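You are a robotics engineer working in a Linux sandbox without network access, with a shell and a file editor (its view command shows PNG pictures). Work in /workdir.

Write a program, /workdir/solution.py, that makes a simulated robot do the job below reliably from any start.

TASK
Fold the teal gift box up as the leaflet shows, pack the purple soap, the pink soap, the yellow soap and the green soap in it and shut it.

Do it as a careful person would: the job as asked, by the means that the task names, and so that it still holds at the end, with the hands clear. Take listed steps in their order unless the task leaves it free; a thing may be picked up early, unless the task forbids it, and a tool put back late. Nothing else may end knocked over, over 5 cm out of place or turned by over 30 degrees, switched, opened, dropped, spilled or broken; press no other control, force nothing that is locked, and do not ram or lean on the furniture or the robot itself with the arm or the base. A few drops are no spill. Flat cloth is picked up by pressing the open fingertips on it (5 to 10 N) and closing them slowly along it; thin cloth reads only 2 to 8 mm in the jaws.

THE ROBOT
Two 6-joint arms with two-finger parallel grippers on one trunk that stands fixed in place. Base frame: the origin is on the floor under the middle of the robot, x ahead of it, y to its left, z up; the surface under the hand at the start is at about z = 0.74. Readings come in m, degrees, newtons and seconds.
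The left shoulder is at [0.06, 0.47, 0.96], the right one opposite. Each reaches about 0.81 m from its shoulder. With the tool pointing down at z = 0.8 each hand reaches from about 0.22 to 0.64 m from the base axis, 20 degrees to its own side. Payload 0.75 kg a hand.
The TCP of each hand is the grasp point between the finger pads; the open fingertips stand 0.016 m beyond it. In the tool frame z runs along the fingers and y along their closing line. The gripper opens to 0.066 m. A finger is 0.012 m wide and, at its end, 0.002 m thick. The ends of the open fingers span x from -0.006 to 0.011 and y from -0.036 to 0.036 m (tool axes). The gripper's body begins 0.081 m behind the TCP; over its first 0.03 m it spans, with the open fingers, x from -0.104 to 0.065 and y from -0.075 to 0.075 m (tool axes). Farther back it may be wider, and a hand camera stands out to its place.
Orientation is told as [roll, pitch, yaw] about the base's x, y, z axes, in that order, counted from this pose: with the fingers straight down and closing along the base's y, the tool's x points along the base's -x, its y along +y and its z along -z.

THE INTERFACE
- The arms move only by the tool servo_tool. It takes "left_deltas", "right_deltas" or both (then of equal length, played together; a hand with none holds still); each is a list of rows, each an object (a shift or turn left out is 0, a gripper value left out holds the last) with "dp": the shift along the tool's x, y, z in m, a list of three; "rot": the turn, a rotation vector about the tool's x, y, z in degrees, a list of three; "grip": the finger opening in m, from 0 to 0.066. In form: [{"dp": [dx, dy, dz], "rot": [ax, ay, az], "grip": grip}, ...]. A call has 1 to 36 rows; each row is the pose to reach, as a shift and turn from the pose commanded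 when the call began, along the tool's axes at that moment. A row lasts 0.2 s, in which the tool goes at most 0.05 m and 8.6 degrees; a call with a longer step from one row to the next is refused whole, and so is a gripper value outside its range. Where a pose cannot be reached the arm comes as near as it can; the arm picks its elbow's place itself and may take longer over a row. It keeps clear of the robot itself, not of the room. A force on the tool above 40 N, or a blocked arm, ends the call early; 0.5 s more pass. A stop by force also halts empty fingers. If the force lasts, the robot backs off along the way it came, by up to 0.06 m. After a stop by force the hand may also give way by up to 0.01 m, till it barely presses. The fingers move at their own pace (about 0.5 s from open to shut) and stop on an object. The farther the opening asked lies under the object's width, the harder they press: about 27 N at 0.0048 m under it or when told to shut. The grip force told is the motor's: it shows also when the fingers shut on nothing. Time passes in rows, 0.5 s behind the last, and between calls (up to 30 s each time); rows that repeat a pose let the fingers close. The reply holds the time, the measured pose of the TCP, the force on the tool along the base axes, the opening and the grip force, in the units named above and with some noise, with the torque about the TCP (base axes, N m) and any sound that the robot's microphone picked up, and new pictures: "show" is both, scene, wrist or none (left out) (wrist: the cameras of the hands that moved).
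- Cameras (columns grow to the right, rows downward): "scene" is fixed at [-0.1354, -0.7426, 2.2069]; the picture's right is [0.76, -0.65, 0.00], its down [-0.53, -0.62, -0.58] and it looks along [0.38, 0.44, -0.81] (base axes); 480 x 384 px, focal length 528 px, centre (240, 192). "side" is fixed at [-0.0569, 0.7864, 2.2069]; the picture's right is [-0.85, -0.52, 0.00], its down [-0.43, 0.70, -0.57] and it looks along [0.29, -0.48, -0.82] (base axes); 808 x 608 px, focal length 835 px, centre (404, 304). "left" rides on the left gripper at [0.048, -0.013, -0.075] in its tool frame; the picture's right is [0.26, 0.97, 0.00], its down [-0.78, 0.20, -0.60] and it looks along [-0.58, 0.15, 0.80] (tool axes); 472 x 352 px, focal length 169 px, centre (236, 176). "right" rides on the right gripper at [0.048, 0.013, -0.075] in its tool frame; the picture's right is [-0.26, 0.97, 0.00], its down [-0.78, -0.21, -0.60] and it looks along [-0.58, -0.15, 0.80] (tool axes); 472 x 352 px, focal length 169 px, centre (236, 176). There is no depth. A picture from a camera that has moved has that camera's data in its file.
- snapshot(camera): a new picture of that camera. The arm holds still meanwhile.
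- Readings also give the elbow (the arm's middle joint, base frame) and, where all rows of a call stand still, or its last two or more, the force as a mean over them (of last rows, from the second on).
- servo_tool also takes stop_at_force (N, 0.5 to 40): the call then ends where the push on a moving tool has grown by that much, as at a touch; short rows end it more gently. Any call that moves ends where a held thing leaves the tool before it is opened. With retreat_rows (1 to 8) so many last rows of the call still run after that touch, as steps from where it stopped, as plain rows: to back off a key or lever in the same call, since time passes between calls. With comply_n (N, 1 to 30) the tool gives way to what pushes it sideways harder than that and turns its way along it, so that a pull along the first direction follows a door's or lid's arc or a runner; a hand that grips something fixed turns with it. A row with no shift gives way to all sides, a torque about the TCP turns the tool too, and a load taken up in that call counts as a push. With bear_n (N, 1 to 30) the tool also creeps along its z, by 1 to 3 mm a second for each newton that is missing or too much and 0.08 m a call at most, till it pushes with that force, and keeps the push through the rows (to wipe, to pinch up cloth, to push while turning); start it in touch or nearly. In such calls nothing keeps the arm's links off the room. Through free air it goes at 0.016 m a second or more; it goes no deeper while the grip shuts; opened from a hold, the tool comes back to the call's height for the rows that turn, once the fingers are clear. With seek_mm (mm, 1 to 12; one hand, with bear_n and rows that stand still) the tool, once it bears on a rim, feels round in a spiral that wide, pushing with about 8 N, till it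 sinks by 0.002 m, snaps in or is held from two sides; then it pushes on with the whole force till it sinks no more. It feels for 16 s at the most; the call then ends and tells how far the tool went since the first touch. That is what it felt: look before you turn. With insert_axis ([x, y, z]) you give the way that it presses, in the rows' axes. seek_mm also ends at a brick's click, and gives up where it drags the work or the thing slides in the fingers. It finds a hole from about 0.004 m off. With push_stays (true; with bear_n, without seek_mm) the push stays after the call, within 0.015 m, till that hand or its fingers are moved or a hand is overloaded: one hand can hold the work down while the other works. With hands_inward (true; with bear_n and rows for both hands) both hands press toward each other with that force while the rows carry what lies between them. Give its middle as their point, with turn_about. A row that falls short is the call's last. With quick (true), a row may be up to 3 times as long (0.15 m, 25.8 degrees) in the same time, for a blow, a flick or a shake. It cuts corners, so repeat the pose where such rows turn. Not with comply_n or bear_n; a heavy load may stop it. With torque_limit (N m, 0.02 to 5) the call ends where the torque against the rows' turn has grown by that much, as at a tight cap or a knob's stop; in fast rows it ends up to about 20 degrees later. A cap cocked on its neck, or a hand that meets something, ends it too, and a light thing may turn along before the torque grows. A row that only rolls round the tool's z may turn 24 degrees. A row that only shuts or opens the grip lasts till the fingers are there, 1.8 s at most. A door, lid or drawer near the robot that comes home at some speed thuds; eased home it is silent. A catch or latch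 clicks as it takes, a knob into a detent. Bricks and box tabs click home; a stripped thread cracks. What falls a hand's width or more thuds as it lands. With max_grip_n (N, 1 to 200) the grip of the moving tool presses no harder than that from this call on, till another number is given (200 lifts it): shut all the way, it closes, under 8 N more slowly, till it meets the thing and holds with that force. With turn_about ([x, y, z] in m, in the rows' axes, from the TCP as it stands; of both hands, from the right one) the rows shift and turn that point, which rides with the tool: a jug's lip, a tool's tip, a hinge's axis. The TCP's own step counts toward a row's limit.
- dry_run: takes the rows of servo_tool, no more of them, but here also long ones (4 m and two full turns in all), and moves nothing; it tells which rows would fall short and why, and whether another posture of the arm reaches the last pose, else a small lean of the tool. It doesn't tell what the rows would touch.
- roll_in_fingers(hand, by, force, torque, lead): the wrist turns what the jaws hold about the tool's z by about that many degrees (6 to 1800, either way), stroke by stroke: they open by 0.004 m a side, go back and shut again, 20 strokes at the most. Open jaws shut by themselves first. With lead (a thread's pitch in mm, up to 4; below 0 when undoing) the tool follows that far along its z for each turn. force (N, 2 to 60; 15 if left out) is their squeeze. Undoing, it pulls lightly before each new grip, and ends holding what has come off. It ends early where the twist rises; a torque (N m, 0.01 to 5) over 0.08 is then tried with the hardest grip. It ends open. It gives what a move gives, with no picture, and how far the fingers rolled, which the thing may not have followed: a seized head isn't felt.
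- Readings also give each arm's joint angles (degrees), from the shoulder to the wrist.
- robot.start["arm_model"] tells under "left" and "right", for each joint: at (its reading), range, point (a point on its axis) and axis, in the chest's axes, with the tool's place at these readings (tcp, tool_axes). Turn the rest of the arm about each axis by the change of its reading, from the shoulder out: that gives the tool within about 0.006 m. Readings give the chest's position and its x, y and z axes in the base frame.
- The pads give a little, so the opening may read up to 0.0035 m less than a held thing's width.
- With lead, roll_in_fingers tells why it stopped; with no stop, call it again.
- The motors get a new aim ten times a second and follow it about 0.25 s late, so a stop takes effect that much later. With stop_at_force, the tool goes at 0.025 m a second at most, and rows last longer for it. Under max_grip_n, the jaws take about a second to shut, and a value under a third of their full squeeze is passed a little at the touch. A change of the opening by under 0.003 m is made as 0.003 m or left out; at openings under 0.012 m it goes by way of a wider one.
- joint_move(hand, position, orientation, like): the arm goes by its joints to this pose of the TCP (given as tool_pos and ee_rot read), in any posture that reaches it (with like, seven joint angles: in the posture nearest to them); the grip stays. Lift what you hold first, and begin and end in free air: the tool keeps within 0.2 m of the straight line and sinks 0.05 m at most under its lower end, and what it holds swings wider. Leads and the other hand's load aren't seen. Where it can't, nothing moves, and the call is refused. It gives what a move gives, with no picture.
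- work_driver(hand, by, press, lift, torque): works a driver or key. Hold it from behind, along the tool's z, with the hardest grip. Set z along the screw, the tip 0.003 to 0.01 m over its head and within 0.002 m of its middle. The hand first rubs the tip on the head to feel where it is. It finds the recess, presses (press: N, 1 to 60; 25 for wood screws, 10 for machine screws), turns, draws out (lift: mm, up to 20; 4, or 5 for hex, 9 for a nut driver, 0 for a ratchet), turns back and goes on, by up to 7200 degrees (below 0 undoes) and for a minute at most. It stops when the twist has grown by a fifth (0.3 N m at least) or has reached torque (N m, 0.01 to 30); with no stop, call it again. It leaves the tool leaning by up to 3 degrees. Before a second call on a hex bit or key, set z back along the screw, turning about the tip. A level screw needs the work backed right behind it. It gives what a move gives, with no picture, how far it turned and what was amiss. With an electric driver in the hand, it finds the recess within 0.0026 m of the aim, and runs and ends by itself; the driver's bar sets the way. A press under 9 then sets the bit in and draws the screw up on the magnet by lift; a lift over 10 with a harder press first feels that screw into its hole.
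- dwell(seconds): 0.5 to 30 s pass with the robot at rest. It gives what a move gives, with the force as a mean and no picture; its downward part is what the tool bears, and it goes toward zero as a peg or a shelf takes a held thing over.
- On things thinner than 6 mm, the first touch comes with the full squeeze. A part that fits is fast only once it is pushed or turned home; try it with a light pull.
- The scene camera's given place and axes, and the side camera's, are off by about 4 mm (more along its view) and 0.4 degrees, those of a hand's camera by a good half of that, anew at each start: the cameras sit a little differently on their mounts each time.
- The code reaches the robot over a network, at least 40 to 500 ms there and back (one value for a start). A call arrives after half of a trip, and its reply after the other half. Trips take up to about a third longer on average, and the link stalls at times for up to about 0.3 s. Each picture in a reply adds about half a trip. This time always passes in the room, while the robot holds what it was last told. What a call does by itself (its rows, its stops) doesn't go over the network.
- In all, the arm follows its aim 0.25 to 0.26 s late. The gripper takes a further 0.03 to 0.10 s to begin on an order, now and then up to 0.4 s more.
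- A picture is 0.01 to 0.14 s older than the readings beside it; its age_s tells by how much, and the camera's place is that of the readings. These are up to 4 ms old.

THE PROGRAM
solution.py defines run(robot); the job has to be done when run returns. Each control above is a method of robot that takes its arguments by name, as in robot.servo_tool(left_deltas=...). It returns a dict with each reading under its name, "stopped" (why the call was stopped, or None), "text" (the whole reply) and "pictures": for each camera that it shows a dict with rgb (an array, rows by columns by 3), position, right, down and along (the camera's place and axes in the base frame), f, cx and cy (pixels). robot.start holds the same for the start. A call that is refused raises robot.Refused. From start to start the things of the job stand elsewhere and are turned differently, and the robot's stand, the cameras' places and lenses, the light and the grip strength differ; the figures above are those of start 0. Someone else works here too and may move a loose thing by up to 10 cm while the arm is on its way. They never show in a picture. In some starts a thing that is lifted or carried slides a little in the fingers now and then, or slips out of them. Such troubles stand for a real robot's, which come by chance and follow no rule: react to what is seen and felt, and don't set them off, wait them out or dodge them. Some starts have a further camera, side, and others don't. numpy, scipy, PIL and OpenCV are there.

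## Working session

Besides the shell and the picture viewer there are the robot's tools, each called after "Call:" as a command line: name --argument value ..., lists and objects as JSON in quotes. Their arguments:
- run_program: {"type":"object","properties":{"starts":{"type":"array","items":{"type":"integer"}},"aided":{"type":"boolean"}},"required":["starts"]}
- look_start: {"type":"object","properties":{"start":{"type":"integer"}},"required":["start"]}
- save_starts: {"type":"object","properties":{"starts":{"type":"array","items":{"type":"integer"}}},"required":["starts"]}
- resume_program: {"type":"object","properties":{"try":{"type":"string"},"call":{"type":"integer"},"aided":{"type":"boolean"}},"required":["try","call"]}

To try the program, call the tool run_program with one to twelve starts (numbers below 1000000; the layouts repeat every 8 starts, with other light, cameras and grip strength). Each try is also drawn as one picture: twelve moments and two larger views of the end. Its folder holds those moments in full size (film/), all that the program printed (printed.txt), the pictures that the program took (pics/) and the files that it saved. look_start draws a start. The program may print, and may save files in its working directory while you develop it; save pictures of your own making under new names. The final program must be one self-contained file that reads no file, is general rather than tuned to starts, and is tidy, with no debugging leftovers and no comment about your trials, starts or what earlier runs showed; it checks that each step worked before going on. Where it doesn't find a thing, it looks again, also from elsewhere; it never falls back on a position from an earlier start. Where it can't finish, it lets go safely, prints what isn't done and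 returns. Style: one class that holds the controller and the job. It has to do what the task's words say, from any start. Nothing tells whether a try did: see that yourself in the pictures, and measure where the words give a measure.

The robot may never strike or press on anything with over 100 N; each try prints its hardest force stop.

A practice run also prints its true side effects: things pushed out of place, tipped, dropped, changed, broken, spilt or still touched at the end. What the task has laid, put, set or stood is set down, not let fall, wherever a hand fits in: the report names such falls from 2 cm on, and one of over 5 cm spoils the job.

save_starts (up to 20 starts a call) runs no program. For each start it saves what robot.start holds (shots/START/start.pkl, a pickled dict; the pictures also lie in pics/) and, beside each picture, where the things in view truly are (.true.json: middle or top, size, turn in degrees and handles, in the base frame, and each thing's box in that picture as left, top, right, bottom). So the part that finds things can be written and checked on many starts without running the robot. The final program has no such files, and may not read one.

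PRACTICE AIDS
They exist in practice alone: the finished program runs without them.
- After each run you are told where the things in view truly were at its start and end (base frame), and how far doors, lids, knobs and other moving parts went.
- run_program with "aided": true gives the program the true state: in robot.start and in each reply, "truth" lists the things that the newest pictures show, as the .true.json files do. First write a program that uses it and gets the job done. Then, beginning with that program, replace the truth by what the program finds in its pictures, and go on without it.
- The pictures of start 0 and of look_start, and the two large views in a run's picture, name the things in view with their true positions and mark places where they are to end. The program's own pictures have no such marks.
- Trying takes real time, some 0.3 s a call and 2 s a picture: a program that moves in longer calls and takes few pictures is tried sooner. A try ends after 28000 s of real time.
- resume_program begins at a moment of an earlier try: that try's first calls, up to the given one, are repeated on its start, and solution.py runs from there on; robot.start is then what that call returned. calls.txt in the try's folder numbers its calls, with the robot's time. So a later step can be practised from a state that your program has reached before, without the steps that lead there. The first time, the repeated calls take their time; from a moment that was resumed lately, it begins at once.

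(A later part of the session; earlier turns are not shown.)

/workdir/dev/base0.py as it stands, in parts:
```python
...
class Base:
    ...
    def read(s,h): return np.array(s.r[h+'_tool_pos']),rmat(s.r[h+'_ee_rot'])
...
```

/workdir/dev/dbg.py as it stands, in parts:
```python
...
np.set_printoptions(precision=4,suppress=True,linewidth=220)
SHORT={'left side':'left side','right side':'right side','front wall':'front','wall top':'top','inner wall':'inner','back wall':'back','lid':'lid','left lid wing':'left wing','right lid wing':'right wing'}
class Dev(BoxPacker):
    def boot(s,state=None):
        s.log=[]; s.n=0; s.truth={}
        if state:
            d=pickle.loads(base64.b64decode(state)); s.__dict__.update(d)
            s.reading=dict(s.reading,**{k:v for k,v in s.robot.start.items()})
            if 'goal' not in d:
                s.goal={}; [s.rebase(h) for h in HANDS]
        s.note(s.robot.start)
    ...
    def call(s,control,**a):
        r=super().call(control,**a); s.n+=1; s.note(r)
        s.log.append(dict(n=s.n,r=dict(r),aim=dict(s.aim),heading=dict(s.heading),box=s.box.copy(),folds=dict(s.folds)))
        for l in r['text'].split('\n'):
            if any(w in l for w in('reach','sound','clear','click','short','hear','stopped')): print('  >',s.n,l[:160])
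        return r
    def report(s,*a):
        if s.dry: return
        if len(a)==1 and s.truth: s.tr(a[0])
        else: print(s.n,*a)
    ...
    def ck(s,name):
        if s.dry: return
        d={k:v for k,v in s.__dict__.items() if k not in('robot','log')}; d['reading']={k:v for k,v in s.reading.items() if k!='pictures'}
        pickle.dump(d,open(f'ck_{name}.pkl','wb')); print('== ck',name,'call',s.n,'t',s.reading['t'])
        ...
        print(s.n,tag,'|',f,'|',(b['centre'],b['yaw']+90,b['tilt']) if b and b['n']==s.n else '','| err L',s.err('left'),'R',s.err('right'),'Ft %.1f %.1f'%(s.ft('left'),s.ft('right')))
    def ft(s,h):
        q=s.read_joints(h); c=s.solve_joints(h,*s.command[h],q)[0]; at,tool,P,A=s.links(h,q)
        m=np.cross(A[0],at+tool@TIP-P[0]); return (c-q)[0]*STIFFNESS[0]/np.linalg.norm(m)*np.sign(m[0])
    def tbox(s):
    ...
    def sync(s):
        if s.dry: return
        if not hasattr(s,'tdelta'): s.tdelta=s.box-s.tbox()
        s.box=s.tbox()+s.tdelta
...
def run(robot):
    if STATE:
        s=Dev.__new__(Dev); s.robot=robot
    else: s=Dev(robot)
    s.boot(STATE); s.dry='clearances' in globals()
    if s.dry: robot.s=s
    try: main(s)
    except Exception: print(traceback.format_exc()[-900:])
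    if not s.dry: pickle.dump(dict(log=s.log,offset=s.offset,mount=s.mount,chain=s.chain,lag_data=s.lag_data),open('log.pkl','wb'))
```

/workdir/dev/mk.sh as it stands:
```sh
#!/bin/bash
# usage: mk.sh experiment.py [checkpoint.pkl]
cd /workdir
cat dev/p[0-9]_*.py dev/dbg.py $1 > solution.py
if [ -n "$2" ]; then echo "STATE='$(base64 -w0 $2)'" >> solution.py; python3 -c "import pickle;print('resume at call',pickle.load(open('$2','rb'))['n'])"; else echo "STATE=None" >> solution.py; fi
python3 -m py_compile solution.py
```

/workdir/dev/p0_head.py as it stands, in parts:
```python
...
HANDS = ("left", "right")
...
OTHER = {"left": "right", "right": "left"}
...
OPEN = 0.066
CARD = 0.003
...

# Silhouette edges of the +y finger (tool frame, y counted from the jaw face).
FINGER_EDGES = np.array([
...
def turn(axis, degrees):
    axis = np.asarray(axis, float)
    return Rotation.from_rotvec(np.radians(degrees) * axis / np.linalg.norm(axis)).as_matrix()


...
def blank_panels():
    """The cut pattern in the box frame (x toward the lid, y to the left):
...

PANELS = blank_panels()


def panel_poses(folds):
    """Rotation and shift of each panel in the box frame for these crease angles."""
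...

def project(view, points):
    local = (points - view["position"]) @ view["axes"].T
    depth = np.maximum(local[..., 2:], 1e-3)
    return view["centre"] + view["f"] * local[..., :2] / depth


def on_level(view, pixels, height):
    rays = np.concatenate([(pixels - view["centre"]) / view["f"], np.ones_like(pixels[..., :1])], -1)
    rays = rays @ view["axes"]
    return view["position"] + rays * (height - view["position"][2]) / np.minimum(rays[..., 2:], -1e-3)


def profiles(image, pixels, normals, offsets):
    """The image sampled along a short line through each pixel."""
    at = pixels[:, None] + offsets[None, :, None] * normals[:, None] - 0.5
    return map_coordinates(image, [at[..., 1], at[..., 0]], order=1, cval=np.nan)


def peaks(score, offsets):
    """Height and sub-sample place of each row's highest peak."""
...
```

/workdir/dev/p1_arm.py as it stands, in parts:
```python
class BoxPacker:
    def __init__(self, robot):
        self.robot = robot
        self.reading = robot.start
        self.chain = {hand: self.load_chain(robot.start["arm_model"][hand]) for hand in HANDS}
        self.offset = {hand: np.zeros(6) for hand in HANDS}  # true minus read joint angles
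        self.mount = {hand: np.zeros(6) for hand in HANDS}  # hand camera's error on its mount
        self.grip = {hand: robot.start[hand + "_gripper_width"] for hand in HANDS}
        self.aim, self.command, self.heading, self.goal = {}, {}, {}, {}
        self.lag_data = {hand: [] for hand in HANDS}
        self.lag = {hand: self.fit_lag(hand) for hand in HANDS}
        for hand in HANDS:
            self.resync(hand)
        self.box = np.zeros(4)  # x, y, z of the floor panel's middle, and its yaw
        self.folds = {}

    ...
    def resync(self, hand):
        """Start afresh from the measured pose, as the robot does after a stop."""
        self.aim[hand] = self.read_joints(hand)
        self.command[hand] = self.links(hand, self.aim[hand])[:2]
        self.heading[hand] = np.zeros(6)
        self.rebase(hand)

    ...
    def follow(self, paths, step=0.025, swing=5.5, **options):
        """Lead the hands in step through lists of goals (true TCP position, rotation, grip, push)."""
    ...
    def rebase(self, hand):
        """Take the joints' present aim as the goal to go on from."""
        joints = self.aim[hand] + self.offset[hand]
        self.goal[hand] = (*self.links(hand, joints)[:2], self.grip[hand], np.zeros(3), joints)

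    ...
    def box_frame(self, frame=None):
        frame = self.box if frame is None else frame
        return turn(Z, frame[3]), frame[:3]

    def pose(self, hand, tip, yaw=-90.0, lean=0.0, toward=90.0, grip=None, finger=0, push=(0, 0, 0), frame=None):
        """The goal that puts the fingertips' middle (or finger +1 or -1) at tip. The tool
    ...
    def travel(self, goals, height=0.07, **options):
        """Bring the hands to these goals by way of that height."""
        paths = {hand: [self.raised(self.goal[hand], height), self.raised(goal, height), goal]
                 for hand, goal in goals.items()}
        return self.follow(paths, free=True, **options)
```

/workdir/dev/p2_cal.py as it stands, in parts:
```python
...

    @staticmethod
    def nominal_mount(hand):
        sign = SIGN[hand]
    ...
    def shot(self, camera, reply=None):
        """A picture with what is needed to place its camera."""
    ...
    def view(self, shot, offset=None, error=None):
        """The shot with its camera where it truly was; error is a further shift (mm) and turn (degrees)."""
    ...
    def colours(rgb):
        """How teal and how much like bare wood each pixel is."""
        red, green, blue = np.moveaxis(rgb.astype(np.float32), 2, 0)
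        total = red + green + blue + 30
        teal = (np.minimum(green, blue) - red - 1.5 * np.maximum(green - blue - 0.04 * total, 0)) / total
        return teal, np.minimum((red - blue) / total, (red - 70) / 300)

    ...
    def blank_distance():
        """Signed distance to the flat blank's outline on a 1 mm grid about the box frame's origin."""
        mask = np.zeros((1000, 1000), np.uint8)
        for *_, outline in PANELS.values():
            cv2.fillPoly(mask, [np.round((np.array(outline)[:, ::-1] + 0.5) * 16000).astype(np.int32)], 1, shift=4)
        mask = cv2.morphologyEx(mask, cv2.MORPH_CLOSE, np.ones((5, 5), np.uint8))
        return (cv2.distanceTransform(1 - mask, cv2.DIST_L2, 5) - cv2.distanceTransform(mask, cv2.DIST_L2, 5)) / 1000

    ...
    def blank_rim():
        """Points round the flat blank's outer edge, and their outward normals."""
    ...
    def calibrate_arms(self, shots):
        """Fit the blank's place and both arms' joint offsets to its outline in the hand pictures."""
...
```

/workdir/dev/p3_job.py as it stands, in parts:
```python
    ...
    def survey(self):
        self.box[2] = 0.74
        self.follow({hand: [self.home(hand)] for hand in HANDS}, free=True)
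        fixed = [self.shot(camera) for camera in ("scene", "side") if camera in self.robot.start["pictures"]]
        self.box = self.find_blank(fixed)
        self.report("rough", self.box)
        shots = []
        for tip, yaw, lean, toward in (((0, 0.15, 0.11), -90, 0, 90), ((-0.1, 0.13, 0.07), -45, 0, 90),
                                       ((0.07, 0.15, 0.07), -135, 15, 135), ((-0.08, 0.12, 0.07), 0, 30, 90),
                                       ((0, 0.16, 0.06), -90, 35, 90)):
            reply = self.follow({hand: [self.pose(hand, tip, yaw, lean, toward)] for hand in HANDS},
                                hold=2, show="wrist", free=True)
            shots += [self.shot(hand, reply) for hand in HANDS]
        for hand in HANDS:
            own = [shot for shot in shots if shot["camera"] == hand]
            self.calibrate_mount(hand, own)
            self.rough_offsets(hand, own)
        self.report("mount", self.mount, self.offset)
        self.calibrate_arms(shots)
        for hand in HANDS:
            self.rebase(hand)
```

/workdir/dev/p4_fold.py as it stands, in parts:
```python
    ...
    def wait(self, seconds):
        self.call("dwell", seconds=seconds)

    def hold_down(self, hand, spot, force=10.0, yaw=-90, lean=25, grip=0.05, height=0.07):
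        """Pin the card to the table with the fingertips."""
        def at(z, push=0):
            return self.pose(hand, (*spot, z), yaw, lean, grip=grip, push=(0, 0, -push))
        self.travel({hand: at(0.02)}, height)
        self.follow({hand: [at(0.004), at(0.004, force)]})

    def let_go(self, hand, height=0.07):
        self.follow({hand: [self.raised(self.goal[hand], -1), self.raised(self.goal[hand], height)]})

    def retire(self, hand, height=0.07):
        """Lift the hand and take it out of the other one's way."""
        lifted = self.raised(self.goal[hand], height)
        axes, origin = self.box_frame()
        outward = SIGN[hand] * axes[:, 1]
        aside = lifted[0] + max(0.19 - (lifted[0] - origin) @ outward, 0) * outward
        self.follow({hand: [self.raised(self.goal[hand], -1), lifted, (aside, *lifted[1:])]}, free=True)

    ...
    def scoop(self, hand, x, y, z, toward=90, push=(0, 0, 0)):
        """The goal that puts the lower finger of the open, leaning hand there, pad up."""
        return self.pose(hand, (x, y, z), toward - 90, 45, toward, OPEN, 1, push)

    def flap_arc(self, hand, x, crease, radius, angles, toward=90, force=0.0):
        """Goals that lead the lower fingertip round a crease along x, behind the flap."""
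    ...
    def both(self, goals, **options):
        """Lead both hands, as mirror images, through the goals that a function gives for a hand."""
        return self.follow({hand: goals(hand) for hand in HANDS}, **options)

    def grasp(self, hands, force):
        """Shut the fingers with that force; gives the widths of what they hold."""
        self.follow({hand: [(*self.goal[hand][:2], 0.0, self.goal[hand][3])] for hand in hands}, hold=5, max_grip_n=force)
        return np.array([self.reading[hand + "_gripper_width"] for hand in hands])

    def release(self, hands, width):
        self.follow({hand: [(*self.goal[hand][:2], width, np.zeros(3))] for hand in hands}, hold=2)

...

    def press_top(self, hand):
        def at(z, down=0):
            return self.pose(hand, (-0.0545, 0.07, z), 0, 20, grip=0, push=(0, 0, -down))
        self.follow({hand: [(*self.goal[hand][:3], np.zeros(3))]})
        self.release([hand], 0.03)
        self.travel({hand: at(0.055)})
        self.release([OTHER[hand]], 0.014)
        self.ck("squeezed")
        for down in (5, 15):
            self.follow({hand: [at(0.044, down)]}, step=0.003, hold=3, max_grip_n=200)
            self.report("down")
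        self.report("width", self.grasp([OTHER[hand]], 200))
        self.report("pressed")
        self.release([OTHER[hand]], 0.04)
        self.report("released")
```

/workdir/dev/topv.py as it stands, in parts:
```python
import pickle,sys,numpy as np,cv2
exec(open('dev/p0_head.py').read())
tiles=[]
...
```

```bash
cd /workdir
python3 - <<'E'
p='/workdir/dev/p4_fold.py'; t=open(p).read()
t=t[:t.index("    def press_top(self, hand):")]+'''    def press_top(self, hand):
        def at(z, down=0):
            return self.pose(hand, (-0.0515, 0.07, z), 0, 27, 48, grip=0, push=(0, 0, -down))
        self.follow({hand: [(*self.goal[hand][:3], np.zeros(3))]})
        self.release([hand], 0.03)
        self.travel({hand: at(0.058)})
        self.follow({hand: [at(0.042, 20)]}, step=0.003, hold=3)
        self.wait(8)
        self.release([OTHER[hand]], 0.02)
        self.wait(4)

    def tipped(self, goal, angle):
        """The goal turned with the box as that tips about its front bottom edge."""
        axes, origin = self.box_frame()
        pivot, rotation = origin - 0.0607 * axes[:, 0], turn(axes[:, 1], -angle)
        return pivot + rotation @ (goal[0] - pivot), rotation @ goal[1], *goal[2:]

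    def free_lid(self, hand):
        """Tip the tray so that a finger gets under the lid, and bend the lid clear of the table."""
        other = OTHER[hand]

        def pinch(grip=None, down=0):
            return self.pose(other, (-0.056, 0.045, 0.014), -90, 18, grip=grip, push=(0, 0, -down))

        def under(angle, y=0.078):
            return self.scoop(hand, 0.0592 + 0.163 * np.cos(np.radians(angle)), y,
                              max(0.003, 0.163 * np.sin(np.radians(angle)) - 0.012))
        self.travel({other: pinch(0.04)})
        self.report("wall", self.grasp([other], 200))
        self.box = np.array([0.345, 0, self.box[2], 0.0])
        self.follow({other: [pinch(), self.tipped(pinch(), 10)]}, step=0.01, swing=3)
        self.report("tipped")
        self.travel({hand: under(0, 0.125)}, 0.09)
        self.follow({hand: [under(0)]})
        self.follow({other: [pinch(), pinch(down=5)]}, swing=3)
        self.follow({hand: [under(angle) for angle in range(5, 36, 5)]}, step=0.01)
        self.wait(3)
        self.report("lid up")
        self.follow({hand: [under(angle) for angle in range(30, -1, -5)]}, step=0.015)
        self.follow({other: [pinch()]})
        self.release([other], 0.035)
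        self.report("lid rest")

    def fold_tuck(self, hand):
        def at(x, y, z, ahead=0, down=0):
            return self.scoop(hand, x, y, z, push=(-ahead, 0, -down))
        self.follow({hand: [at(0.228, 0.083, 0.003)]})
        self.hold_down(OTHER[hand], (0.15, 0.04), 15, height=0.09)
        self.report("held")
        for goal in ((0.226, 0.08, 0.01, 1), (0.218, 0.078, 0.017, 3), (0.205, 0.078, 0.02, 4), (0.19, 0.078, 0.019, 3, 2), (0.185, 0.078, 0.006, 1, 6)):
            self.follow({hand: [at(*goal)]}, step=0.004)
            self.report("tuck")
        self.wait(10)
        self.report("tuck over")
        self.follow({hand: [at(0.19, 0.078, 0.02), at(0.21, 0.078, 0.045)]}, step=0.008)
        self.let_go(OTHER[hand])
        self.report("tuck rest")

    def fold_wing(self, hand):
        x = 0.162
        self.travel({hand: self.scoop(hand, x, 0.165, 0.003)}, 0.09)
        self.follow({hand: [self.scoop(hand, x, 0.131, 0.003)]})
        self.hold_down(OTHER[hand], (0.15, 0.03), 12, height=0.09)
        self.follow({hand: self.flap_arc(hand, x, 0.107, 0.024, range(10, 171, 10), force=3)}, step=0.01)
        self.wait(10)
        self.report("wing over")
        self.follow({hand: self.flap_arc(hand, x, 0.107, 0.024, range(160, 79, -10)) + [self.scoop(hand, x, 0.13, 0.05)]}, step=0.01)
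        self.let_go(OTHER[hand])
        self.report("wing rest")
'''
open(p,'w').write(t)
E
cat > dev/e16.py <<'E'
def main(s):
    s.folds.update({'top':90,'inner':90,'front':90,'left side':90,'right side':90})
    s.retire('right',.09); s.resync('right'); s.sync()
    s.free_lid('right'); s.ck('hover'); s.sync()
    s.fold_tuck('right'); s.folds.update(tuck=95); s.ck('tuck'); s.sync()
    s.fold_wing('right'); s.sync(); s.retire('right',.09); s.fold_wing('left'); s.ck('flaps'); s.shot('left')
E
dev/mk.sh dev/e16.py runs/043_start5/ck_locked.pkl; python3 dev/dry.py
```

```text
resume at call 125
dry: calls 166 time 139
```

Call:
resume_program --try "043_start5" --call 125 --aided true

```text
start 5: the program ran to its end; ended at 471 s after 12 calls; force stops 0; side effects: gift flap is still touched; picture: runs/044_start5/film.png
truly, at the start (base frame, m): teal gift box middle [0.403, 0.03, 0.741], turned -87.0 degrees; purple soap middle [0.4, 0.305, 0.749], turned -98.0 degrees; teal gift box inside top [0.404, 0.03, 0.743], turned -87.0 degrees; pink soap middle [0.583, 0.272, 0.749], turned -66.0 degrees; yellow soap middle [0.308, -0.215, 0.749], turned -73.0 degrees; green soap middle [0.587, -0.198, 0.749], turned -85.0 degrees; teal gift box right front ear middle [0.329, -0.106, 0.741], turned to 0.0 degrees (shut 90.0, open 0.0); teal gift box right side middle [0.41, -0.102, 0.741], turned to 0.0 degrees (shut 90.0, open 0.0); teal gift box left side middle [0.395, 0.162, 0.741], turned to 0.0 degrees (shut 90.0, open 0.0); teal gift box left front ear middle [0.314, 0.157, 0.741], turned to 0.0 degrees (shut 90.0, open 0.0); teal gift box front wall middle [0.323, 0.025, 0.741], turned to -0.0 degrees (shut 90.0, open 0.0);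 teal gift box wall top middle [0.299, 0.024, 0.741], turned to -0.0 degrees (shut 90.0, open 0.0); teal gift box left back ear middle [0.474, 0.166, 0.741], turned to 0.0 degrees (shut 90.0, open 0.0); teal gift box right back ear middle [0.489, -0.097, 0.741], turned to 0.0 degrees (shut 90.0, open 0.0); teal gift box inner wall middle [0.276, 0.023, 0.741], turned to -0.0 degrees (shut 90.0, open 0.0); teal gift box back wall middle [0.482, 0.034, 0.741], turned to -0.0 degrees (shut 90.0, open 0.0)
truly, at the end (base frame, m): teal gift box middle [0.35, 0.006, 0.742], turned -89.0 degrees; purple soap middle [0.4, 0.305, 0.749], turned -98.0 degrees; pink soap middle [0.583, 0.272, 0.749], turned -66.0 degrees; yellow soap middle [0.358, -0.292, 0.749], turned -89.0 degrees; green soap middle [0.587, -0.198, 0.749], turned -85.0 degrees; teal gift box left front ear middle [0.292, 0.09, 0.762], turned to 89.5 degrees (shut 90.0, open 0.0); teal gift box inner wall middle [0.298, 0.005, 0.763], turned to 89.5 degrees (shut 90.0, open 0.0); teal gift box front wall middle [0.291, 0.004, 0.762], turned to 89.3 degrees (shut 90.0, open 0.0); teal gift box wall top middle [0.294, 0.004, 0.783], turned to 89.5 degrees (shut 90.0, open 0.0); teal gift box lid flap middle [0.573, 0.012, 0.764], turned to 0.0 degrees (shut 90.0, open 0.0); teal gift box left side middle [0.347, 0.117, 0.762], turned to 89.7 degrees (shut 90.0, open 0.0); teal gift box right lid wing middle [0.509, -0.112, 0.755], turned to 0.4 degrees (shut 90.0, open 0.0); teal gift box lid middle [0.503, 0.01, 0.755], turned to -0.0 degrees (shut 90.0, open 0.0); teal gift box left back ear middle [0.405, 0.096, 0.762], turned to 85.4 degrees (shut 90.0, open 0.0); teal gift box back wall middle [0.43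, 0.008, 0.744], turned to 8.0 degrees (shut 90.0, open 0.0); teal gift box right back ear middle [0.41, -0.081, 0.762], turned to 85.6 degrees (shut 90.0, open 0.0)
truly, parts that move: teal gift box right front ear turns from 90 (shut) to 0 (open) degrees: 0 at the start, 0 to 0 on the way, 0 at the end; teal gift box right side turns from 90 (shut) to 0 (open) degrees: 0 at the start, 0 to 89.7 on the way, 89.7 at the end; teal gift box left side turns from 90 (shut) to 0 (open) degrees: 0 at the start, 0 to 89.7 on the way, 89.7 at the end; teal gift box left front ear turns from 90 (shut) to 0 (open) degrees: 0 at the start, 0 to 90.1 on the way, 89.5 at the end; teal gift box front wall turns from 90 (shut) to 0 (open) degrees: -0 at the start, -0 to 90.7 on the way, 89.3 at the end; teal gift box wall top turns from 90 (shut) to 0 (open) degrees: -0 at the start, -0 to 93.9 on the way, 89.5 at the end; teal gift box left back ear turns from 90 (shut) to 0 (open) degrees: 0 at the start, 0 to 85.5 on the way, 85.4 at the end; teal gift box right back ear turns from 90 (shut) to 0 (open) degrees: 0 at the start, 0 to 85.7 on the way, 85.6 at the end
128 wall [0.0081]
129 tipped |  | ([0.348, 0.005, 0.752], 0.0, 10) | err L [1 1 0] R [-1  0  1] Ft -0.4 0.1
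134 lid up | back=24 lid=12 | ([0.349, 0.004, 0.745], 1.0, 3) | err L [0 0 0] R [ 3 -7 -1] Ft 0.3 -0.7
137 lid rest | back=8 inner=90 lid=-0 top=90 | ([0.35, 0.006, 0.742], 1.0, 0) | err L [2 1 1] R [ 4 -2  6] Ft -0.0 -0.1
== ck hover call 137 t 471.1
Traceback (most recent call last):
  File "solution.py", line 887, in run
    try: main(s)
         ~~~~^^^
  File "solution.py", line 894, in main
    s.fold_tuck('right'); s.folds.update(tuck=95); s.ck('tuck'); s.sync()
    ~~~~~~~~~~~^^^^^^^^^
  File "solution.py", line 790, in fold_tuck
    self.follow({hand: [at(0.228, 0.083, 0.003)]})
    ~~~~~~~~~~~^^^^^^^^^^^^^^^^^^^^^^^^^^^^^^^^^^^
  File "solution.py", line 318, in follow
    raise Trouble("the %s hand cannot reach %s" % (hand, np.round(position, 3)))
<run_path>.Trouble: the right hand cannot reach [ 0.576 -0.066  0.779]
```

```bash
cd /workdir && python3 - <<'E'
p='/workdir/dev/p4_fold.py'; t=open(p).read()
t=t.replace('''range(5, 36, 5)]}, step=0.01)''','''range(5, 41, 5)]}, step=0.01)''')
t=t.replace('''        self.follow({hand: [under(angle) for angle in range(30, -1, -5)]}, step=0.015)
        self.follow({other: [pinch()]})
''','''        self.follow({hand: [under(angle) for angle in range(35, 4, -5)] + [under(5, 0.125)]}, step=0.015)
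        self.box[0] = 0.318
        self.follow({other: [pinch()]}, step=0.01)
''').replace("pinch(down=5)","pinch(down=8)")
t=t.replace('''        self.follow({hand: [at(0.228, 0.083, 0.003)]})
''','''        self.follow({hand: [at(0.228, 0.125, 0.003), at(0.228, 0.083, 0.003)]})
''')
open(p,'w').write(t)
p='/workdir/dev/dbg.py'; t=open(p).read()
t=t.replace("'lid':'lid',","'lid':'lid','lid flap':'tuck',")
open(p,'w').write(t)
E
dev/mk.sh dev/e16.py runs/043_start5/ck_locked.pkl; python3 dev/dry.py
```

```text
resume at call 125
  !! call 136 free_lid main {'left stand': 10}
dry: calls 166 time 141
```

Call:
resume_program --try "043_start5" --call 125 --aided true

```text
start 5: the program ran to its end; ended at 486 s after 18 calls; force stops 1, the hardest at 40 N; side effects: gift lid is still touched; gift flap is still touched; picture: runs/045_start5/film.png
truly, at the start (base frame, m): teal gift box middle [0.403, 0.03, 0.741], turned -87.0 degrees; purple soap middle [0.4, 0.305, 0.749], turned -98.0 degrees; teal gift box inside top [0.404, 0.03, 0.743], turned -87.0 degrees; pink soap middle [0.583, 0.272, 0.749], turned -66.0 degrees; yellow soap middle [0.308, -0.215, 0.749], turned -73.0 degrees; green soap middle [0.587, -0.198, 0.749], turned -85.0 degrees; teal gift box right front ear middle [0.329, -0.106, 0.741], turned to 0.0 degrees (shut 90.0, open 0.0); teal gift box right side middle [0.41, -0.102, 0.741], turned to 0.0 degrees (shut 90.0, open 0.0); teal gift box left side middle [0.395, 0.162, 0.741], turned to 0.0 degrees (shut 90.0, open 0.0); teal gift box left front ear middle [0.314, 0.157, 0.741], turned to 0.0 degrees (shut 90.0, open 0.0); teal gift box front wall middle [0.323, 0.025, 0.741], turned to -0.0 degrees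 (shut 90.0, open 0.0); teal gift box wall top middle [0.299, 0.024, 0.741], turned to -0.0 degrees (shut 90.0, open 0.0); teal gift box left back ear middle [0.474, 0.166, 0.741], turned to 0.0 degrees (shut 90.0, open 0.0); teal gift box right back ear middle [0.489, -0.097, 0.741], turned to 0.0 degrees (shut 90.0, open 0.0); teal gift box inner wall middle [0.276, 0.023, 0.741], turned to -0.0 degrees (shut 90.0, open 0.0); teal gift box back wall middle [0.482, 0.034, 0.741], turned to -0.0 degrees (shut 90.0, open 0.0)
truly, at the end (base frame, m): teal gift box middle [0.316, 0.014, 0.757], turned -94.0 degrees; purple soap middle [0.4, 0.305, 0.749], turned -98.0 degrees; teal gift box inside top [0.318, 0.014, 0.759], turned -94.0 degrees; pink soap middle [0.583, 0.272, 0.749], turned -66.0 degrees; yellow soap middle [0.358, -0.292, 0.749], turned -89.0 degrees; green soap middle [0.587, -0.198, 0.749], turned -85.0 degrees; teal gift box lid middle [0.469, 0.002, 0.747], turned to 0.1 degrees (shut 90.0, open 0.0); teal gift box left lid wing middle [0.48, 0.123, 0.742], turned to 2.1 degrees (shut 90.0, open 0.0); teal gift box lid flap middle [0.538, -0.003, 0.748], turned to 3.2 degrees (shut 90.0, open 0.0); teal gift box back wall middle [0.394, 0.008, 0.747], turned to 10.6 degrees (shut 90.0, open 0.0); teal gift box right lid wing middle [0.462, -0.12, 0.752], turned to 0.4 degrees (shut 90.0, open 0.0); teal gift box left back ear middle [0.383, 0.098, 0.763], turned to 85.4 degrees (shut 90.0, open 0.0); teal gift box left side middle [0.328, 0.126, 0.773], turned to 89.7 degrees (shut 90.0, open 0.0); teal gift box right back ear middle [0.369, -0.078, 0.771], turned to 85.6 degrees (shut 90.0, open 0.0); teal gift box inner wall middle [0.269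, 0.019, 0.788], turned to 88.9 degrees (shut 90.0, open 0.0); teal gift box wall top middle [0.268, 0.02, 0.808], turned to 90.1 degrees (shut 90.0, open 0.0)
truly, parts that move: teal gift box right front ear turns from 90 (shut) to 0 (open) degrees: 0 at the start, 0 to 0 on the way, 0 at the end; teal gift box right side turns from 90 (shut) to 0 (open) degrees: 0 at the start, 0 to 89.7 on the way, 89.7 at the end; teal gift box left side turns from 90 (shut) to 0 (open) degrees: 0 at the start, 0 to 89.7 on the way, 89.7 at the end; teal gift box left front ear turns from 90 (shut) to 0 (open) degrees: 0 at the start, 0 to 0 on the way, 0 at the end; teal gift box front wall turns from 90 (shut) to 0 (open) degrees: -0 at the start, -0 to 90.6 on the way, 89.3 at the end; teal gift box wall top turns from 90 (shut) to 0 (open) degrees: -0 at the start, -0 to 92.5 on the way, 90.1 at the end; teal gift box left back ear turns from 90 (shut) to 0 (open) degrees: 0 at the start, 0 to 85.5 on the way, 85.4 at the end; teal gift box right back ear turns from 90 (shut) to 0 (open) degrees: 0 at the start, 0 to 85.7 on the way, 85.6 at the end
128 wall [0.0081]
129 tipped |  | ([0.35, 0.005, 0.752], 1.0, 10) | err L [2 0 1] R [-1  0  1] Ft -0.4 0.1
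134 lid up | back=30 lid=12 | ([0.348, 0.004, 0.744], 0.0, 3) | err L [0 0 1] R [ 2 -7 -1] Ft 0.3 -0.7
137 lid rest | back=11 inner=89 lid=0 top=90 | ([0.324, 0.006, 0.741], 1.0, 0) | err L [2 1 1] R [-1 -1  2] Ft -0.4 0.1
== ck hover call 137 t 472.5
140 held | lw=2 tuck=4 | ([0.325, 0.005, 0.758], 0.0, 11) | err L [ 2 -1  4] R [ 3 -5 -1] Ft 0.1 -0.4
141 tuck |  | ([0.323, 0.007, 0.757], 0.0, 11) | err L [ 1 -2  3] R [  2 -10  -9] Ft 0.2 -1.5
142 tuck |  | ([0.319, 0.01, 0.757], -2.0, 11) | err L [-1 -3  3] R [  3 -15 -16] Ft 0.5 -3.4
  > 143 stopped in row 5 (right hand): the force on the tool passed its limit at 40 N (the readings are from after the stop); the commanded pose is now the measured one
.py", line 888, in run
    try: main(s)
         ~~~~^^^
  File "solution.py", line 895, in main
    s.fold_tuck('right'); s.folds.update(tuck=95); s.ck('tuck'); s.sync()
    ~~~~~~~~~~~^^^^^^^^^
  File "solution.py", line 795, in fold_tuck
    self.follow({hand: [at(*goal)]}, step=0.004)
    ~~~~~~~~~~~^^^^^^^^^^^^^^^^^^^^^^^^^^^^^^^^^
  File "solution.py", line 323, in follow
    return self.play(tracks, **options)
           ~~~~~~~~~^^^^^^^^^^^^^^^^^^^
  File "solution.py", line 849, in play
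    return super().play(tracks,**k)
           ~~~~~~~~~~~~^^^^^^^^^^^^
  File "solution.py", line 264, in play
    raise Trouble("the arm was stopped: " + str(reply["stopped"] or "out of reach"))
<run_path>.Trouble: the arm was stopped: stopped in row 5 (right hand): the force on the tool passed its limit at 40 N (the readings are from after the stop); the commanded pose is now the measured one
```

View /workdir/runs/045_start5/film.png

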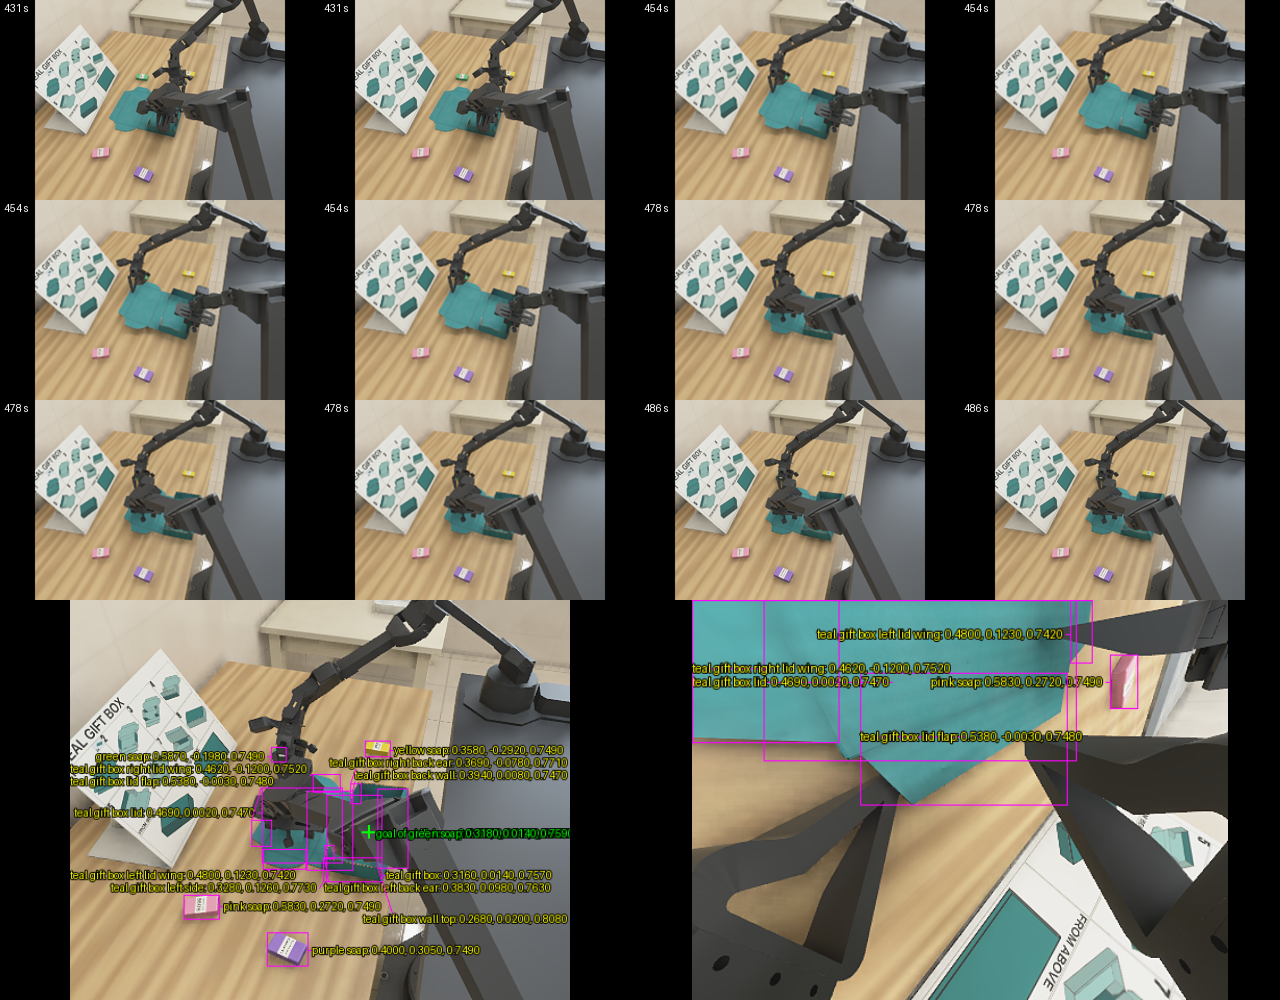

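```bash
cd /workdir
cp dev/p2_cal.py dev/old_p2_cal.txt; cat dev/e10.py dev/e11.py dev/e12.py; grep -v "^[0-9]* [0-9.]* s servo" runs/004_start5/calls.txt | head; cat runs/004_start5/printed.txt | cut -c1-400 | head -20; python3 - <<'E'
import pickle
d=pickle.load(open('runs/043_start5/ck_locked.pkl','rb')); print(d['tdelta'],d['offset'],d['mount'],d['box'])
E
ls runs/*/pics | head -120 | tr '\n' ' '
```

```text
def park(s,name):
    f=s.soap(name); h='left' if f[1]>0 else 'right'
    G=lambda z,g,f:s.pose(h,(0,0,z),0,grip=g,frame=f)
    s.travel({h:G(.03,.06,f)}); s.follow({h:[G(.006,.06,f)]},step=.01); s.follow({h:[G(.006,.0,f)]},hold=4); print(s.reading[h+'_gripper_width'],s.reading[h+'_grip_force'])
    g=np.array([f[0]+.05,SIGN[h]*.30,f[2],0]); s.follow({h:[G(.012,0,f),G(.012,0,g),G(.006,0,g)]},step=.015)
    s.follow({h:[G(.006,.05,g)]},hold=3); s.let_go(h)
def main(s):
    s.sync(); park(s,'yellow')
    s.shift_box((.289,0),.03,.1528,15); s.sync(); s.tr('shifted')
    for h in HANDS: s.start_side(h); s.sync(); s.tr('rest')
    s.ck('started')
    for h in HANDS: s.fold_side(h); s.retire(OTHER[h]); s.retire(h); s.sync()
    s.shift_box((.33,0),.0,.1129,30); s.sync(); s.tr('shifted')
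    s.ck('sides')
    for h in HANDS:
        s.hold_down(OTHER[h],(0,.035),lean=35)
        for end in (-1,1): s.fold_ear(h,end)
        s.retire(OTHER[h]); s.retire(h); s.sync()
    s.ck('ears'); s.shot('left'); s.shot('right')
def main(s):
    s.sync(); s.shift_box((.335,0),.0,.1129); s.sync(); s.tr('shifted')
    for h in HANDS:
        s.travel({h:s.pose(h,(-.09,.13,.07),-100)})
        s.hold_down(OTHER[h],(0,.07),15,lean=40)
        for end in (-1,1): s.fold_ear(h,end)
        s.retire(h); s.retire(OTHER[h]); s.sync()
    s.ck('ears'); s.shot('left'); s.shot('right')
def main(s):
    s.sync(); s.shift_box((.335,0),.0,.1129); s.sync(); s.tr('shifted')
    for end in HANDS:
        s.fold_ears(end); s.both(lambda h:[s.raised(s.goal[h],.07)]); s.both(lambda h:[s.pose(h,(0,.17,.08),-90,10,grip=.04)],free=True); s.sync(); s.tr('after')
    s.ck('ears'); s.shot('left'); s.shot('right')
2 3.6 s snapshot
3 4.1 s snapshot
3 rough [0.404 0.04  0.74  2.   ]
8 mount {'left': array([0.115 , 0.4291, 1.8082, 0.1489, 0.0499, 0.1716]), 'right': array([-3.2994, -0.4489,  2.1301,  0.0071,  0.0418,  0.1092])} {'left': array([-0.7463, -0.1151,  0.1513, -0.6038, -0.0448,  0.4038]), 'right': array([ 1.2919,  0.3763, -0.2109, -2.797 ,  0.0083, -1.959 ])}
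8 calibration {'left': array([ 1.0355,  0.471 , -0.6487, -0.5319, -0.1056,  1.7225]), 'right': array([ 0.7859,  0.2427, -0.0512, -3.8383,  1.3358, -3.608 ])} [0.3981 0.0246 0.7409 2.875 ] [210, 217, 186, 159, 198, 198, 195, 206, 201, 201] [0.8562 0.3015 0.5648 0.071  0.0834 0.0892]
== ck cal call 8 t 28.9
{'left': array([[ 0.    ,  0.1213,  0.0887],
       [ 0.1258,  0.6279, -0.6339],
       [ 0.0686,  0.3196, -0.3467],
       [-0.0041,  0.1616,  0.0359],
       [ 0.0758,  0.121 ,  0.1159],
       [ 0.    , -0.0032,  0.1571]]), 'right': array([[ 0.    ,  0.0474,  0.0042],
       [ 0.1287,  0.7253, -0.7617],
       [ 0.0917,  0.3159, -0.2471],
       [-0.0767,  0.0545,  0.1176],
       [-0.0145,  0.1745, -0.1151],
       [-0.    ,  0.0936, -0.0321]])}
{'name': 'teal gift box', 'centre': [0.403, 0.03, 0.741], 'size': [0.223, 0.118, 0.003], 'yaw': -87.0, 'tilt': 0, 'foot_top_z': [0.74, 0.743], 'n': 8}
[-0.7  0.1  0.8] [-0.1 -0.3  0.8]
10 0.01 |  | ([0.403, 0.03, 0.741], 3.0, 0) | L [ -0.3 165.4   9.9] R [ 2.6 49.3 16. ]
[-6.2, 4.0, 5.0] [-3.9, -3.9, 4.9]
11 0.006 |  | ([0.403, 0.03, 0.741], 3.0, 0) | L [ -0.1 164.8   6.4] R [ 1.8 49.9 11. ]
[-0.00472426 -0.00544082  0.00087145 -0.37939252] {'left': array([ 1.03547837,  0.47102147, -0.64868482, -0.53193105, -0.10558974,
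        1.72251131]), 'right': array([ 0.78590258,  0.24273586, -0.05120303, -3.83826282,  1.33578892,
       -3.60804609])} {'left': array([0.11499566, 0.42912225, 1.80818444, 0.1489233 , 0.04986724,
       0.17164308]), 'right': array([-3.29939694, -0.44893106,  2.13005491,  0.00708837,  0.0417588 ,
        0.10915684])} [ 0.38727574  0.00075918  0.74087145 -0.37939252]
runs/002_start2/pics: 000_left.json 000_left.png 000_right.json 000_right.png 000_scene.json 000_scene.png 000_side.json 000_side.png 002_right.json 002_right.png 003_right.json 003_right.png 004_right.json 004_right.png 006_right.json 006_right.png 007_right.json 007_right.png 007_scene.json 007_scene.png 008_right.json 008_right.png 008_scene.json 008_scene.png 009_right.json 009_right.png 009_scene.json 009_scene.png  runs/003_start5/pics: 000_left.json 000_left.png 000_right.json 000_right.png 000_scene.json 000_scene.png 000_side.json 000_side.png 003_left.json 003_left.png 005_left.json 005_left.png 006_left.json 006_left.png 008_left.json 008_left.png 009_left.json 009_left.png 011_left.json 011_left.png 012_left.json 012_left.png 013_left.json 013_left.png 015_left.json 015_left.png 016_left.json 016_left.png 018_left.json 018_left.png 019_left.json 019_left.png 021_left.json 021_left.png 022_left.json 022_left.png 039_left.json 039_left.png 056_left.json 056_left.png 060_right.json 060_right.png 062_right.json 062_right.png 063_right.json 063_right.png 065_right.json 065_right.png 066_right.json 066_right.png 067_right.json 067_right.png 069_right.json 069_right.png 070_right.json 070_right.png 071_right.json 071_right.png 073_right.json 073_right.png 074_right.json 074_right.png 075_right.json 075_right.png 077_right.json 077_right.png 079_right.json 079_right.png 094_right.json 094_right.png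 110_right.json 110_right.png 114_scene.json 114_scene.png 115_side.json 115_side.png  runs/004_start5/pics: 000_left.json 000_left.png 000_right.json 000_right.png 000_scene.json 000_scene.png 000_side.json 000_side.png 002_scene.json 002_scene.png 003_side.json 
```

```bash
cd /workdir && python3 - <<'E'
p='dev/p0_head.py'; t=open(p).read()
t=t.replace('''PANELS = blank_panels()
''','''def blank_map():
    """Each panel's number, from 1, on a 1 mm grid about the box frame's origin."""
    grid = np.zeros((1000, 1000), np.uint8)
    for number, (*_, outline) in enumerate(PANELS.values(), 1):
        cv2.fillPoly(grid, [np.round((np.array(outline)[:, ::-1] + 0.5) * 16000).astype(np.int32)], number, shift=4)
    return grid


def blank_rims():
    """Points round every panel: the panel's index, the point and the outward normal."""
    rims = []
    for index, (*_, outline) in enumerate(PANELS.values()):
        for start, end in zip(np.array(outline), np.roll(outline, -1, 0)):
            length = np.linalg.norm(end - start)
            along = (end - start) / length
            for point in start + np.arange(0.003, length - 0.002, 0.004)[:, None] * along:
                on_tab = point[0] < -0.14 and 0.04 < abs(point[1]) < 0.082
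                if not on_tab:
                    rims.append((index, [*point, 0], [-along[1], along[0], 0]))
    return [np.array(column) for column in zip(*rims)]


PANELS = blank_panels()
BLANK = blank_map()
RIMS = blank_rims()
''')
t=t.replace('''def project(view, points):''','''def placed_panels(box, folds):
    """Rotations and shifts of all panels in the base frame."""
    rotations, shifts = (np.array(column) for column in zip(*panel_poses(folds).values()))
    axes = turn(Z, box[3])
    return axes @ rotations, shifts @ axes.T + box[:3]


def rays_through(view, pixels):
    return np.concatenate([(pixels - view["centre"]) / view["f"], np.ones_like(pixels[..., :1])], -1) @ view["axes"]


def covered(view, pixels, panels):
    """Which of these pixels show the card."""
    rotations, shifts = panels
    eyes = np.einsum("pij,pi->pj", rotations, view["position"] - shifts)[:, None]
    ways = rays_through(view, pixels) @ rotations
    reach = (CARD / 2 - eyes[..., 2]) / (ways[..., 2] + 1e-12)
    cells = np.clip((eyes[..., :2] + reach[..., None] * ways[..., :2]) * 1000 + 500.5, 0, 999).astype(int)
    return ((BLANK[cells[..., 0], cells[..., 1]] == np.arange(1, len(shifts) + 1)[:, None]) & (reach > 0)).any(0)


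def project(view, points):''')
t=t.replace('''    rays = np.concatenate([(pixels - view["centre"]) / view["f"], np.ones_like(pixels[..., :1])], -1)
    rays = rays @ view["axes"]
    return view["position"] + rays *''','''    rays = rays_through(view, pixels)
    return view["position"] + rays *''')
open(p,'w').write(t)

p='dev/p2_cal.py'; t=open(p).read()
a=t.index('        mask = np.zeros((1000, 1000), np.uint8)'); b=t.index('        return (cv2.distanceTransform(1 - mask')
t=t[:a]+'''        mask = cv2.morphologyEx((BLANK > 0).astype(np.uint8), cv2.MORPH_CLOSE, np.ones((5, 5), np.uint8))
'''+t[b:]
t=t[:t.index('    @staticmethod\n    def blank_rim():')]+'''    # ---- following the box as it is folded ----

    def search_box(self, shots, unsure):
        """Move the model and its unsure creases till it covers the most teal and the least wood."""
        samples = []
        for shot in shots:
            teal, wood = self.colours(cv2.resize(shot["rgb"], None, fx=0.2, fy=0.2, interpolation=cv2.INTER_AREA))
            vote = (teal > 0.06).astype(float) - (wood > 0.08)
            samples.append((self.view(shot), np.argwhere(vote)[:, ::-1] * 5 + 2.5, vote[vote != 0]))

        def score(values):
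            panels = placed_panels(values[:4], {**self.folds, **dict(zip(unsure, values[4:]))})
            return sum(vote[covered(view, pixels, panels)].sum() for view, pixels, vote in samples)

        values = np.r_[self.box, [self.folds.get(name, 0.0) for name in unsure]]
        steps = np.diag([0.002, 0.002, 0, 1.0] + [3.0] * len(unsure))[np.arange(len(values)) != 2]
        best = score(values)
        for size in (8, 4, 2, 1, 2, 1):
            moved = True
            while moved:
                moved = False
                for step in np.vstack([steps, -steps]) * size:
                    trial = values + step
                    value = score(trial) if np.all(trial[4:] > -5) else best
                    if value > best + 2 * size:
                        best, values, moved = value, trial, True
        self.box = values[:4]
        self.folds.update(zip(unsure, values[4:]))

    def rim_edges(self, view, panels, reach):
        """The rim points that are seen against the table: panel, point, pixel where it is, edge normal."""
        index, local, outward = RIMS
        rotations, shifts = panels[0][index], panels[1][index]
        above = np.einsum("ni,ni->n", rotations[..., 2], view["position"] - shifts) > CARD / 2
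        local = local + CARD * above[:, None] * Z

        def seen(points):
            return project(view, np.einsum("nij,nj->ni", rotations, points) + shifts)
        pixels = seen(local)
        normals = (seen(local + np.cross(outward, Z) * 0.001) - pixels) @ [[0, 1], [-1, 0]]
        normals *= np.sign(((seen(local + outward * 0.001) - pixels) * normals).sum(1))[:, None]
        normals /= np.linalg.norm(normals, axis=1)[:, None] + 1e-12
        strip = np.maximum(((seen(local * [1, 1, 0] + CARD * ~above[:, None] * Z) - pixels) * normals).sum(1), 0)
        beyond = pixels + (strip[:, None] + 3) * normals
        free = ~covered(view, beyond, panels) & ~covered(view, beyond + reach * normals, panels)
        free &= covered(view, pixels - 2.5 * normals, panels)
        offsets = np.arange(-reach - 4, reach + 4.01, 0.5)
        teal = np.nan_to_num(profiles(self.colours(view["rgb"])[0], pixels, normals, offsets))
        red = np.nan_to_num(profiles(view["rgb"][..., 0].astype(np.float32), beyond, normals, offsets))
        fall = (teal[:, 6:-10] - teal[:, 10:-6]) * (teal[:, 2:-14] > 0.05) * (red[:, 10:-6] > 80)
        height, place = peaks(fall, offsets[8:-8])
        good = free & (height > 0.05)
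        return index[good], local[good], (pixels + place[:, None] * normals)[good], normals[good]

    def fit_box(self, shots, unsure, spread, reaches):
        """Fit the box, its unsure creases and the arms' joint offsets to its outline in hand pictures.
        Gives the number of edge points that agree and how well each value is known."""
        count = 16 + len(unsure)
        spread = np.r_[spread["offset"], spread["offset"], spread["box"], [10.0] * len(unsure),
                       np.tile(spread["camera"], len(shots))]
        start = np.r_[self.calibrated["left"], self.calibrated["right"], self.box,
                      [self.folds.get(name, 0.0) for name in unsure], np.zeros(6 * len(shots))]
        used = [np.r_[6 * HANDS.index(shot["camera"]) + np.arange(6), 12:count, count + 6 * number + np.arange(6)]
                for number, shot in enumerate(shots)]

        def scene(own, shot):
            folds = {**self.folds, **dict(zip(unsure, own[10:]))}
            return self.view(shot, own[:6], own[-6:]), placed_panels(own[6:10], folds)

        def gaps(own, shot, edges):
            (view, (rotations, shifts)), (index, local, pixels, normals) = scene(own, shot), edges
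            points = np.einsum("nij,nj->ni", rotations[index], local) + shifts[index]
            return ((project(view, points) - pixels) * normals).sum(1)

        values = np.r_[self.offset["left"], self.offset["right"], start[12:]]
        for reach in reaches:
            found = [self.rim_edges(*scene(values[part], shot), reach) for part, shot in zip(used, shots)]
            for _ in range(3):
                normal, slope, support = np.diag(spread ** -2.0), (values - start) / spread ** 2, 0
                for part, shot, edges in zip(used, shots, found):
                    gap = gaps(values[part], shot, edges)
                    jacobian = np.stack([(gaps(values[part] + nudge, shot, edges) - gap) / nudge.max()
                                         for nudge in np.diag(spread[part]) * 1e-3], 1)
                    weight = 1 / (1 + (gap / (reach / 4)) ** 2)
                    normal[np.ix_(part, part)] += jacobian.T @ (jacobian * weight[:, None])
                    slope[part] += jacobian.T @ (gap * weight)
                    support += (np.abs(gap) < 1.5).sum()
                values = values - np.linalg.solve(normal, slope)
        for shot, part in zip(shots, used):
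            self.offset[shot["camera"]] = values[part[:6]]
        self.box = values[12:16]
        self.folds.update(zip(unsure, values[16:]))
        return support, np.sqrt(np.diag(np.linalg.inv(normal)))[12:count]

    def look(self, hands=HANDS, unsure=()):
        """Find the box and its unsure creases from where the hands are."""
        shots = [self.shot(hand) for hand in hands]
        self.search_box(shots, unsure)
        result = self.fit_box(shots, unsure, LOOK_SPREAD, (8, 4, 2))
        for hand in hands:
            self.rebase(hand)
        return result

    def report(self, *items):
        pass
'''
open(p,'w').write(t)

p='dev/p0_head.py'; t=open(p).read()
t=t.replace('''# Silhouette edges''','''# How far joint offsets (degrees), the box (m, degrees) and a single picture's camera (mm, degrees) may be off.
SURVEY_SPREAD = {"offset": [1, 1, 1, 3, 3, 3], "box": [0.01, 0.01, 0.003, 2], "camera": [1.2] * 3 + [0.25] * 3}
LOOK_SPREAD = {"offset": [0.2, 0.2, 0.2, 0.5, 0.5, 0.5], "box": [0.01, 0.01, 0.0002, 4], "camera": [0.3] * 3 + [0.1] * 3}

# Silhouette edges''')
open(p,'w').write(t)
p='dev/p1_arm.py'; t=open(p).read()
t=t.replace('''        self.mount = {''','''        self.calibrated = dict(self.offset)  # the offsets as the survey found them
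        self.mount = {''')
open(p,'w').write(t)
p='dev/p3_job.py'; t=open(p).read()
t=t.replace('''        self.calibrate_arms(shots)
''','''        self.report("fit", self.fit_box(shots, (), SURVEY_SPREAD, (10, 6, 3, 2)))
        self.calibrated = dict(self.offset)
''')
open(p,'w').write(t)
p='dev/dbg.py'; t=open(p).read()
t=t.replace('''            if 'goal' not in d:''','''            if 'calibrated' not in d: s.calibrated=dict(s.offset)
            if not hasattr(s,'looks'): s.looks=[]
            if 'goal' not in d:''')
t=t.replace("s.log=[]; s.n=0;","s.log=[]; s.looks=[]; s.shots=[]; s.n=0;")
t=t.replace("if k not in('robot','log')}","if k not in('robot','log','looks','shots')}")
t=t.replace("    def ft(s,h):",'''    def shot(s,c,reply=None):
        r=super().shot(c,reply); s.shots.append(dict(r,n=s.n,truth=dict(s.truth),box=s.box.copy(),folds=dict(s.folds),offset=dict(s.offset))); return r
    def look(s,hands=HANDS,unsure=()):
        if s.dry: return 300,np.zeros(4+len(unsure))
        b=s.box.copy(); t0=time.process_time(); r=super().look(hands,unsure); t0=time.process_time()-t0
        e=''
        if s.truth:
            if not hasattr(s,'tdelta'): s.tdelta=s.box-s.tbox()
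            e=(s.box-s.tbox()-s.tdelta)*[1000,1000,1000,1]; e='err %s'%e[[0,1,3]].round(1)
        print(s.n,'look',''.join(h[0] for h in hands),'n',r[0],'moved',((s.box-b)*[1000,1000,1000,1])[[0,1,3]].round(1),e,' '.join('%s=%.0f~%.0f(%s)'%(n,s.folds[n],sd,s.truth.get(n,{}).get('now')) for n,sd in zip(unsure,r[1][4:])),'%.1fs'%t0)
        return r
    def ft(s,h):''')
t=t.replace("pickle.dump(dict(log=s.log,","pickle.dump(dict(shots=s.shots,calibrated=s.calibrated,tdelta=getattr(s,'tdelta',None),log=s.log,")
t=t.replace("r=dict(r),aim","r={k:v for k,v in r.items() if k!='pictures'},aim")
open(p,'w').write(t)
E
cat > dev/e17.py <<'E'
def main(s):
    s.folds.update({'top':90,'inner':90,'front':90,'left side':90,'right side':90,'back':5})
    s.resync('right'); s.let_go('left',.09); s.retire('right',.09)
    s.both(lambda h:[s.pose(h,(0.02,.17,.1),-90,10,grip=OPEN)],free=True); s.look(unsure=('back','lid'))
    s.box[:2]+=(.06,-.05); s.box[3]+=10; s.folds['back']=40; s.look(unsure=('back','lid'))
    for P in [((-.056,.045,.07),-90,18,90),((-.05,.07,.06),0,27,48),((.16,.16,.03),0,45,90),((.15,.03,.06),-90,25,90),((.025,.116,.07),0,9,0)]:
        for h in HANDS:
            s.travel({h:s.pose(h,*P,grip=.045)},.09); s.look([h]); s.retire(h,.09)
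E
dev/mk.sh dev/e17.py runs/045_start5/ck_hover.pkl; python3 dev/dry.py
```

```text
resume at call 137
  !! call 138 let_go main {'left stand': 10}
  !! call 141 travel main {'hands': 3}
dry: calls 160 time 82
```

```bash
cd /workdir && sed -i 's/(0.02,.17,.1),-90,10/(0.02,.2,.1),-90,15/' dev/e17.py && dev/mk.sh dev/e17.py runs/045_start5/ck_hover.pkl; python3 dev/dry.py
```

```text
resume at call 137
  !! call 138 let_go main {'left stand': 10}
dry: calls 160 time 82
```

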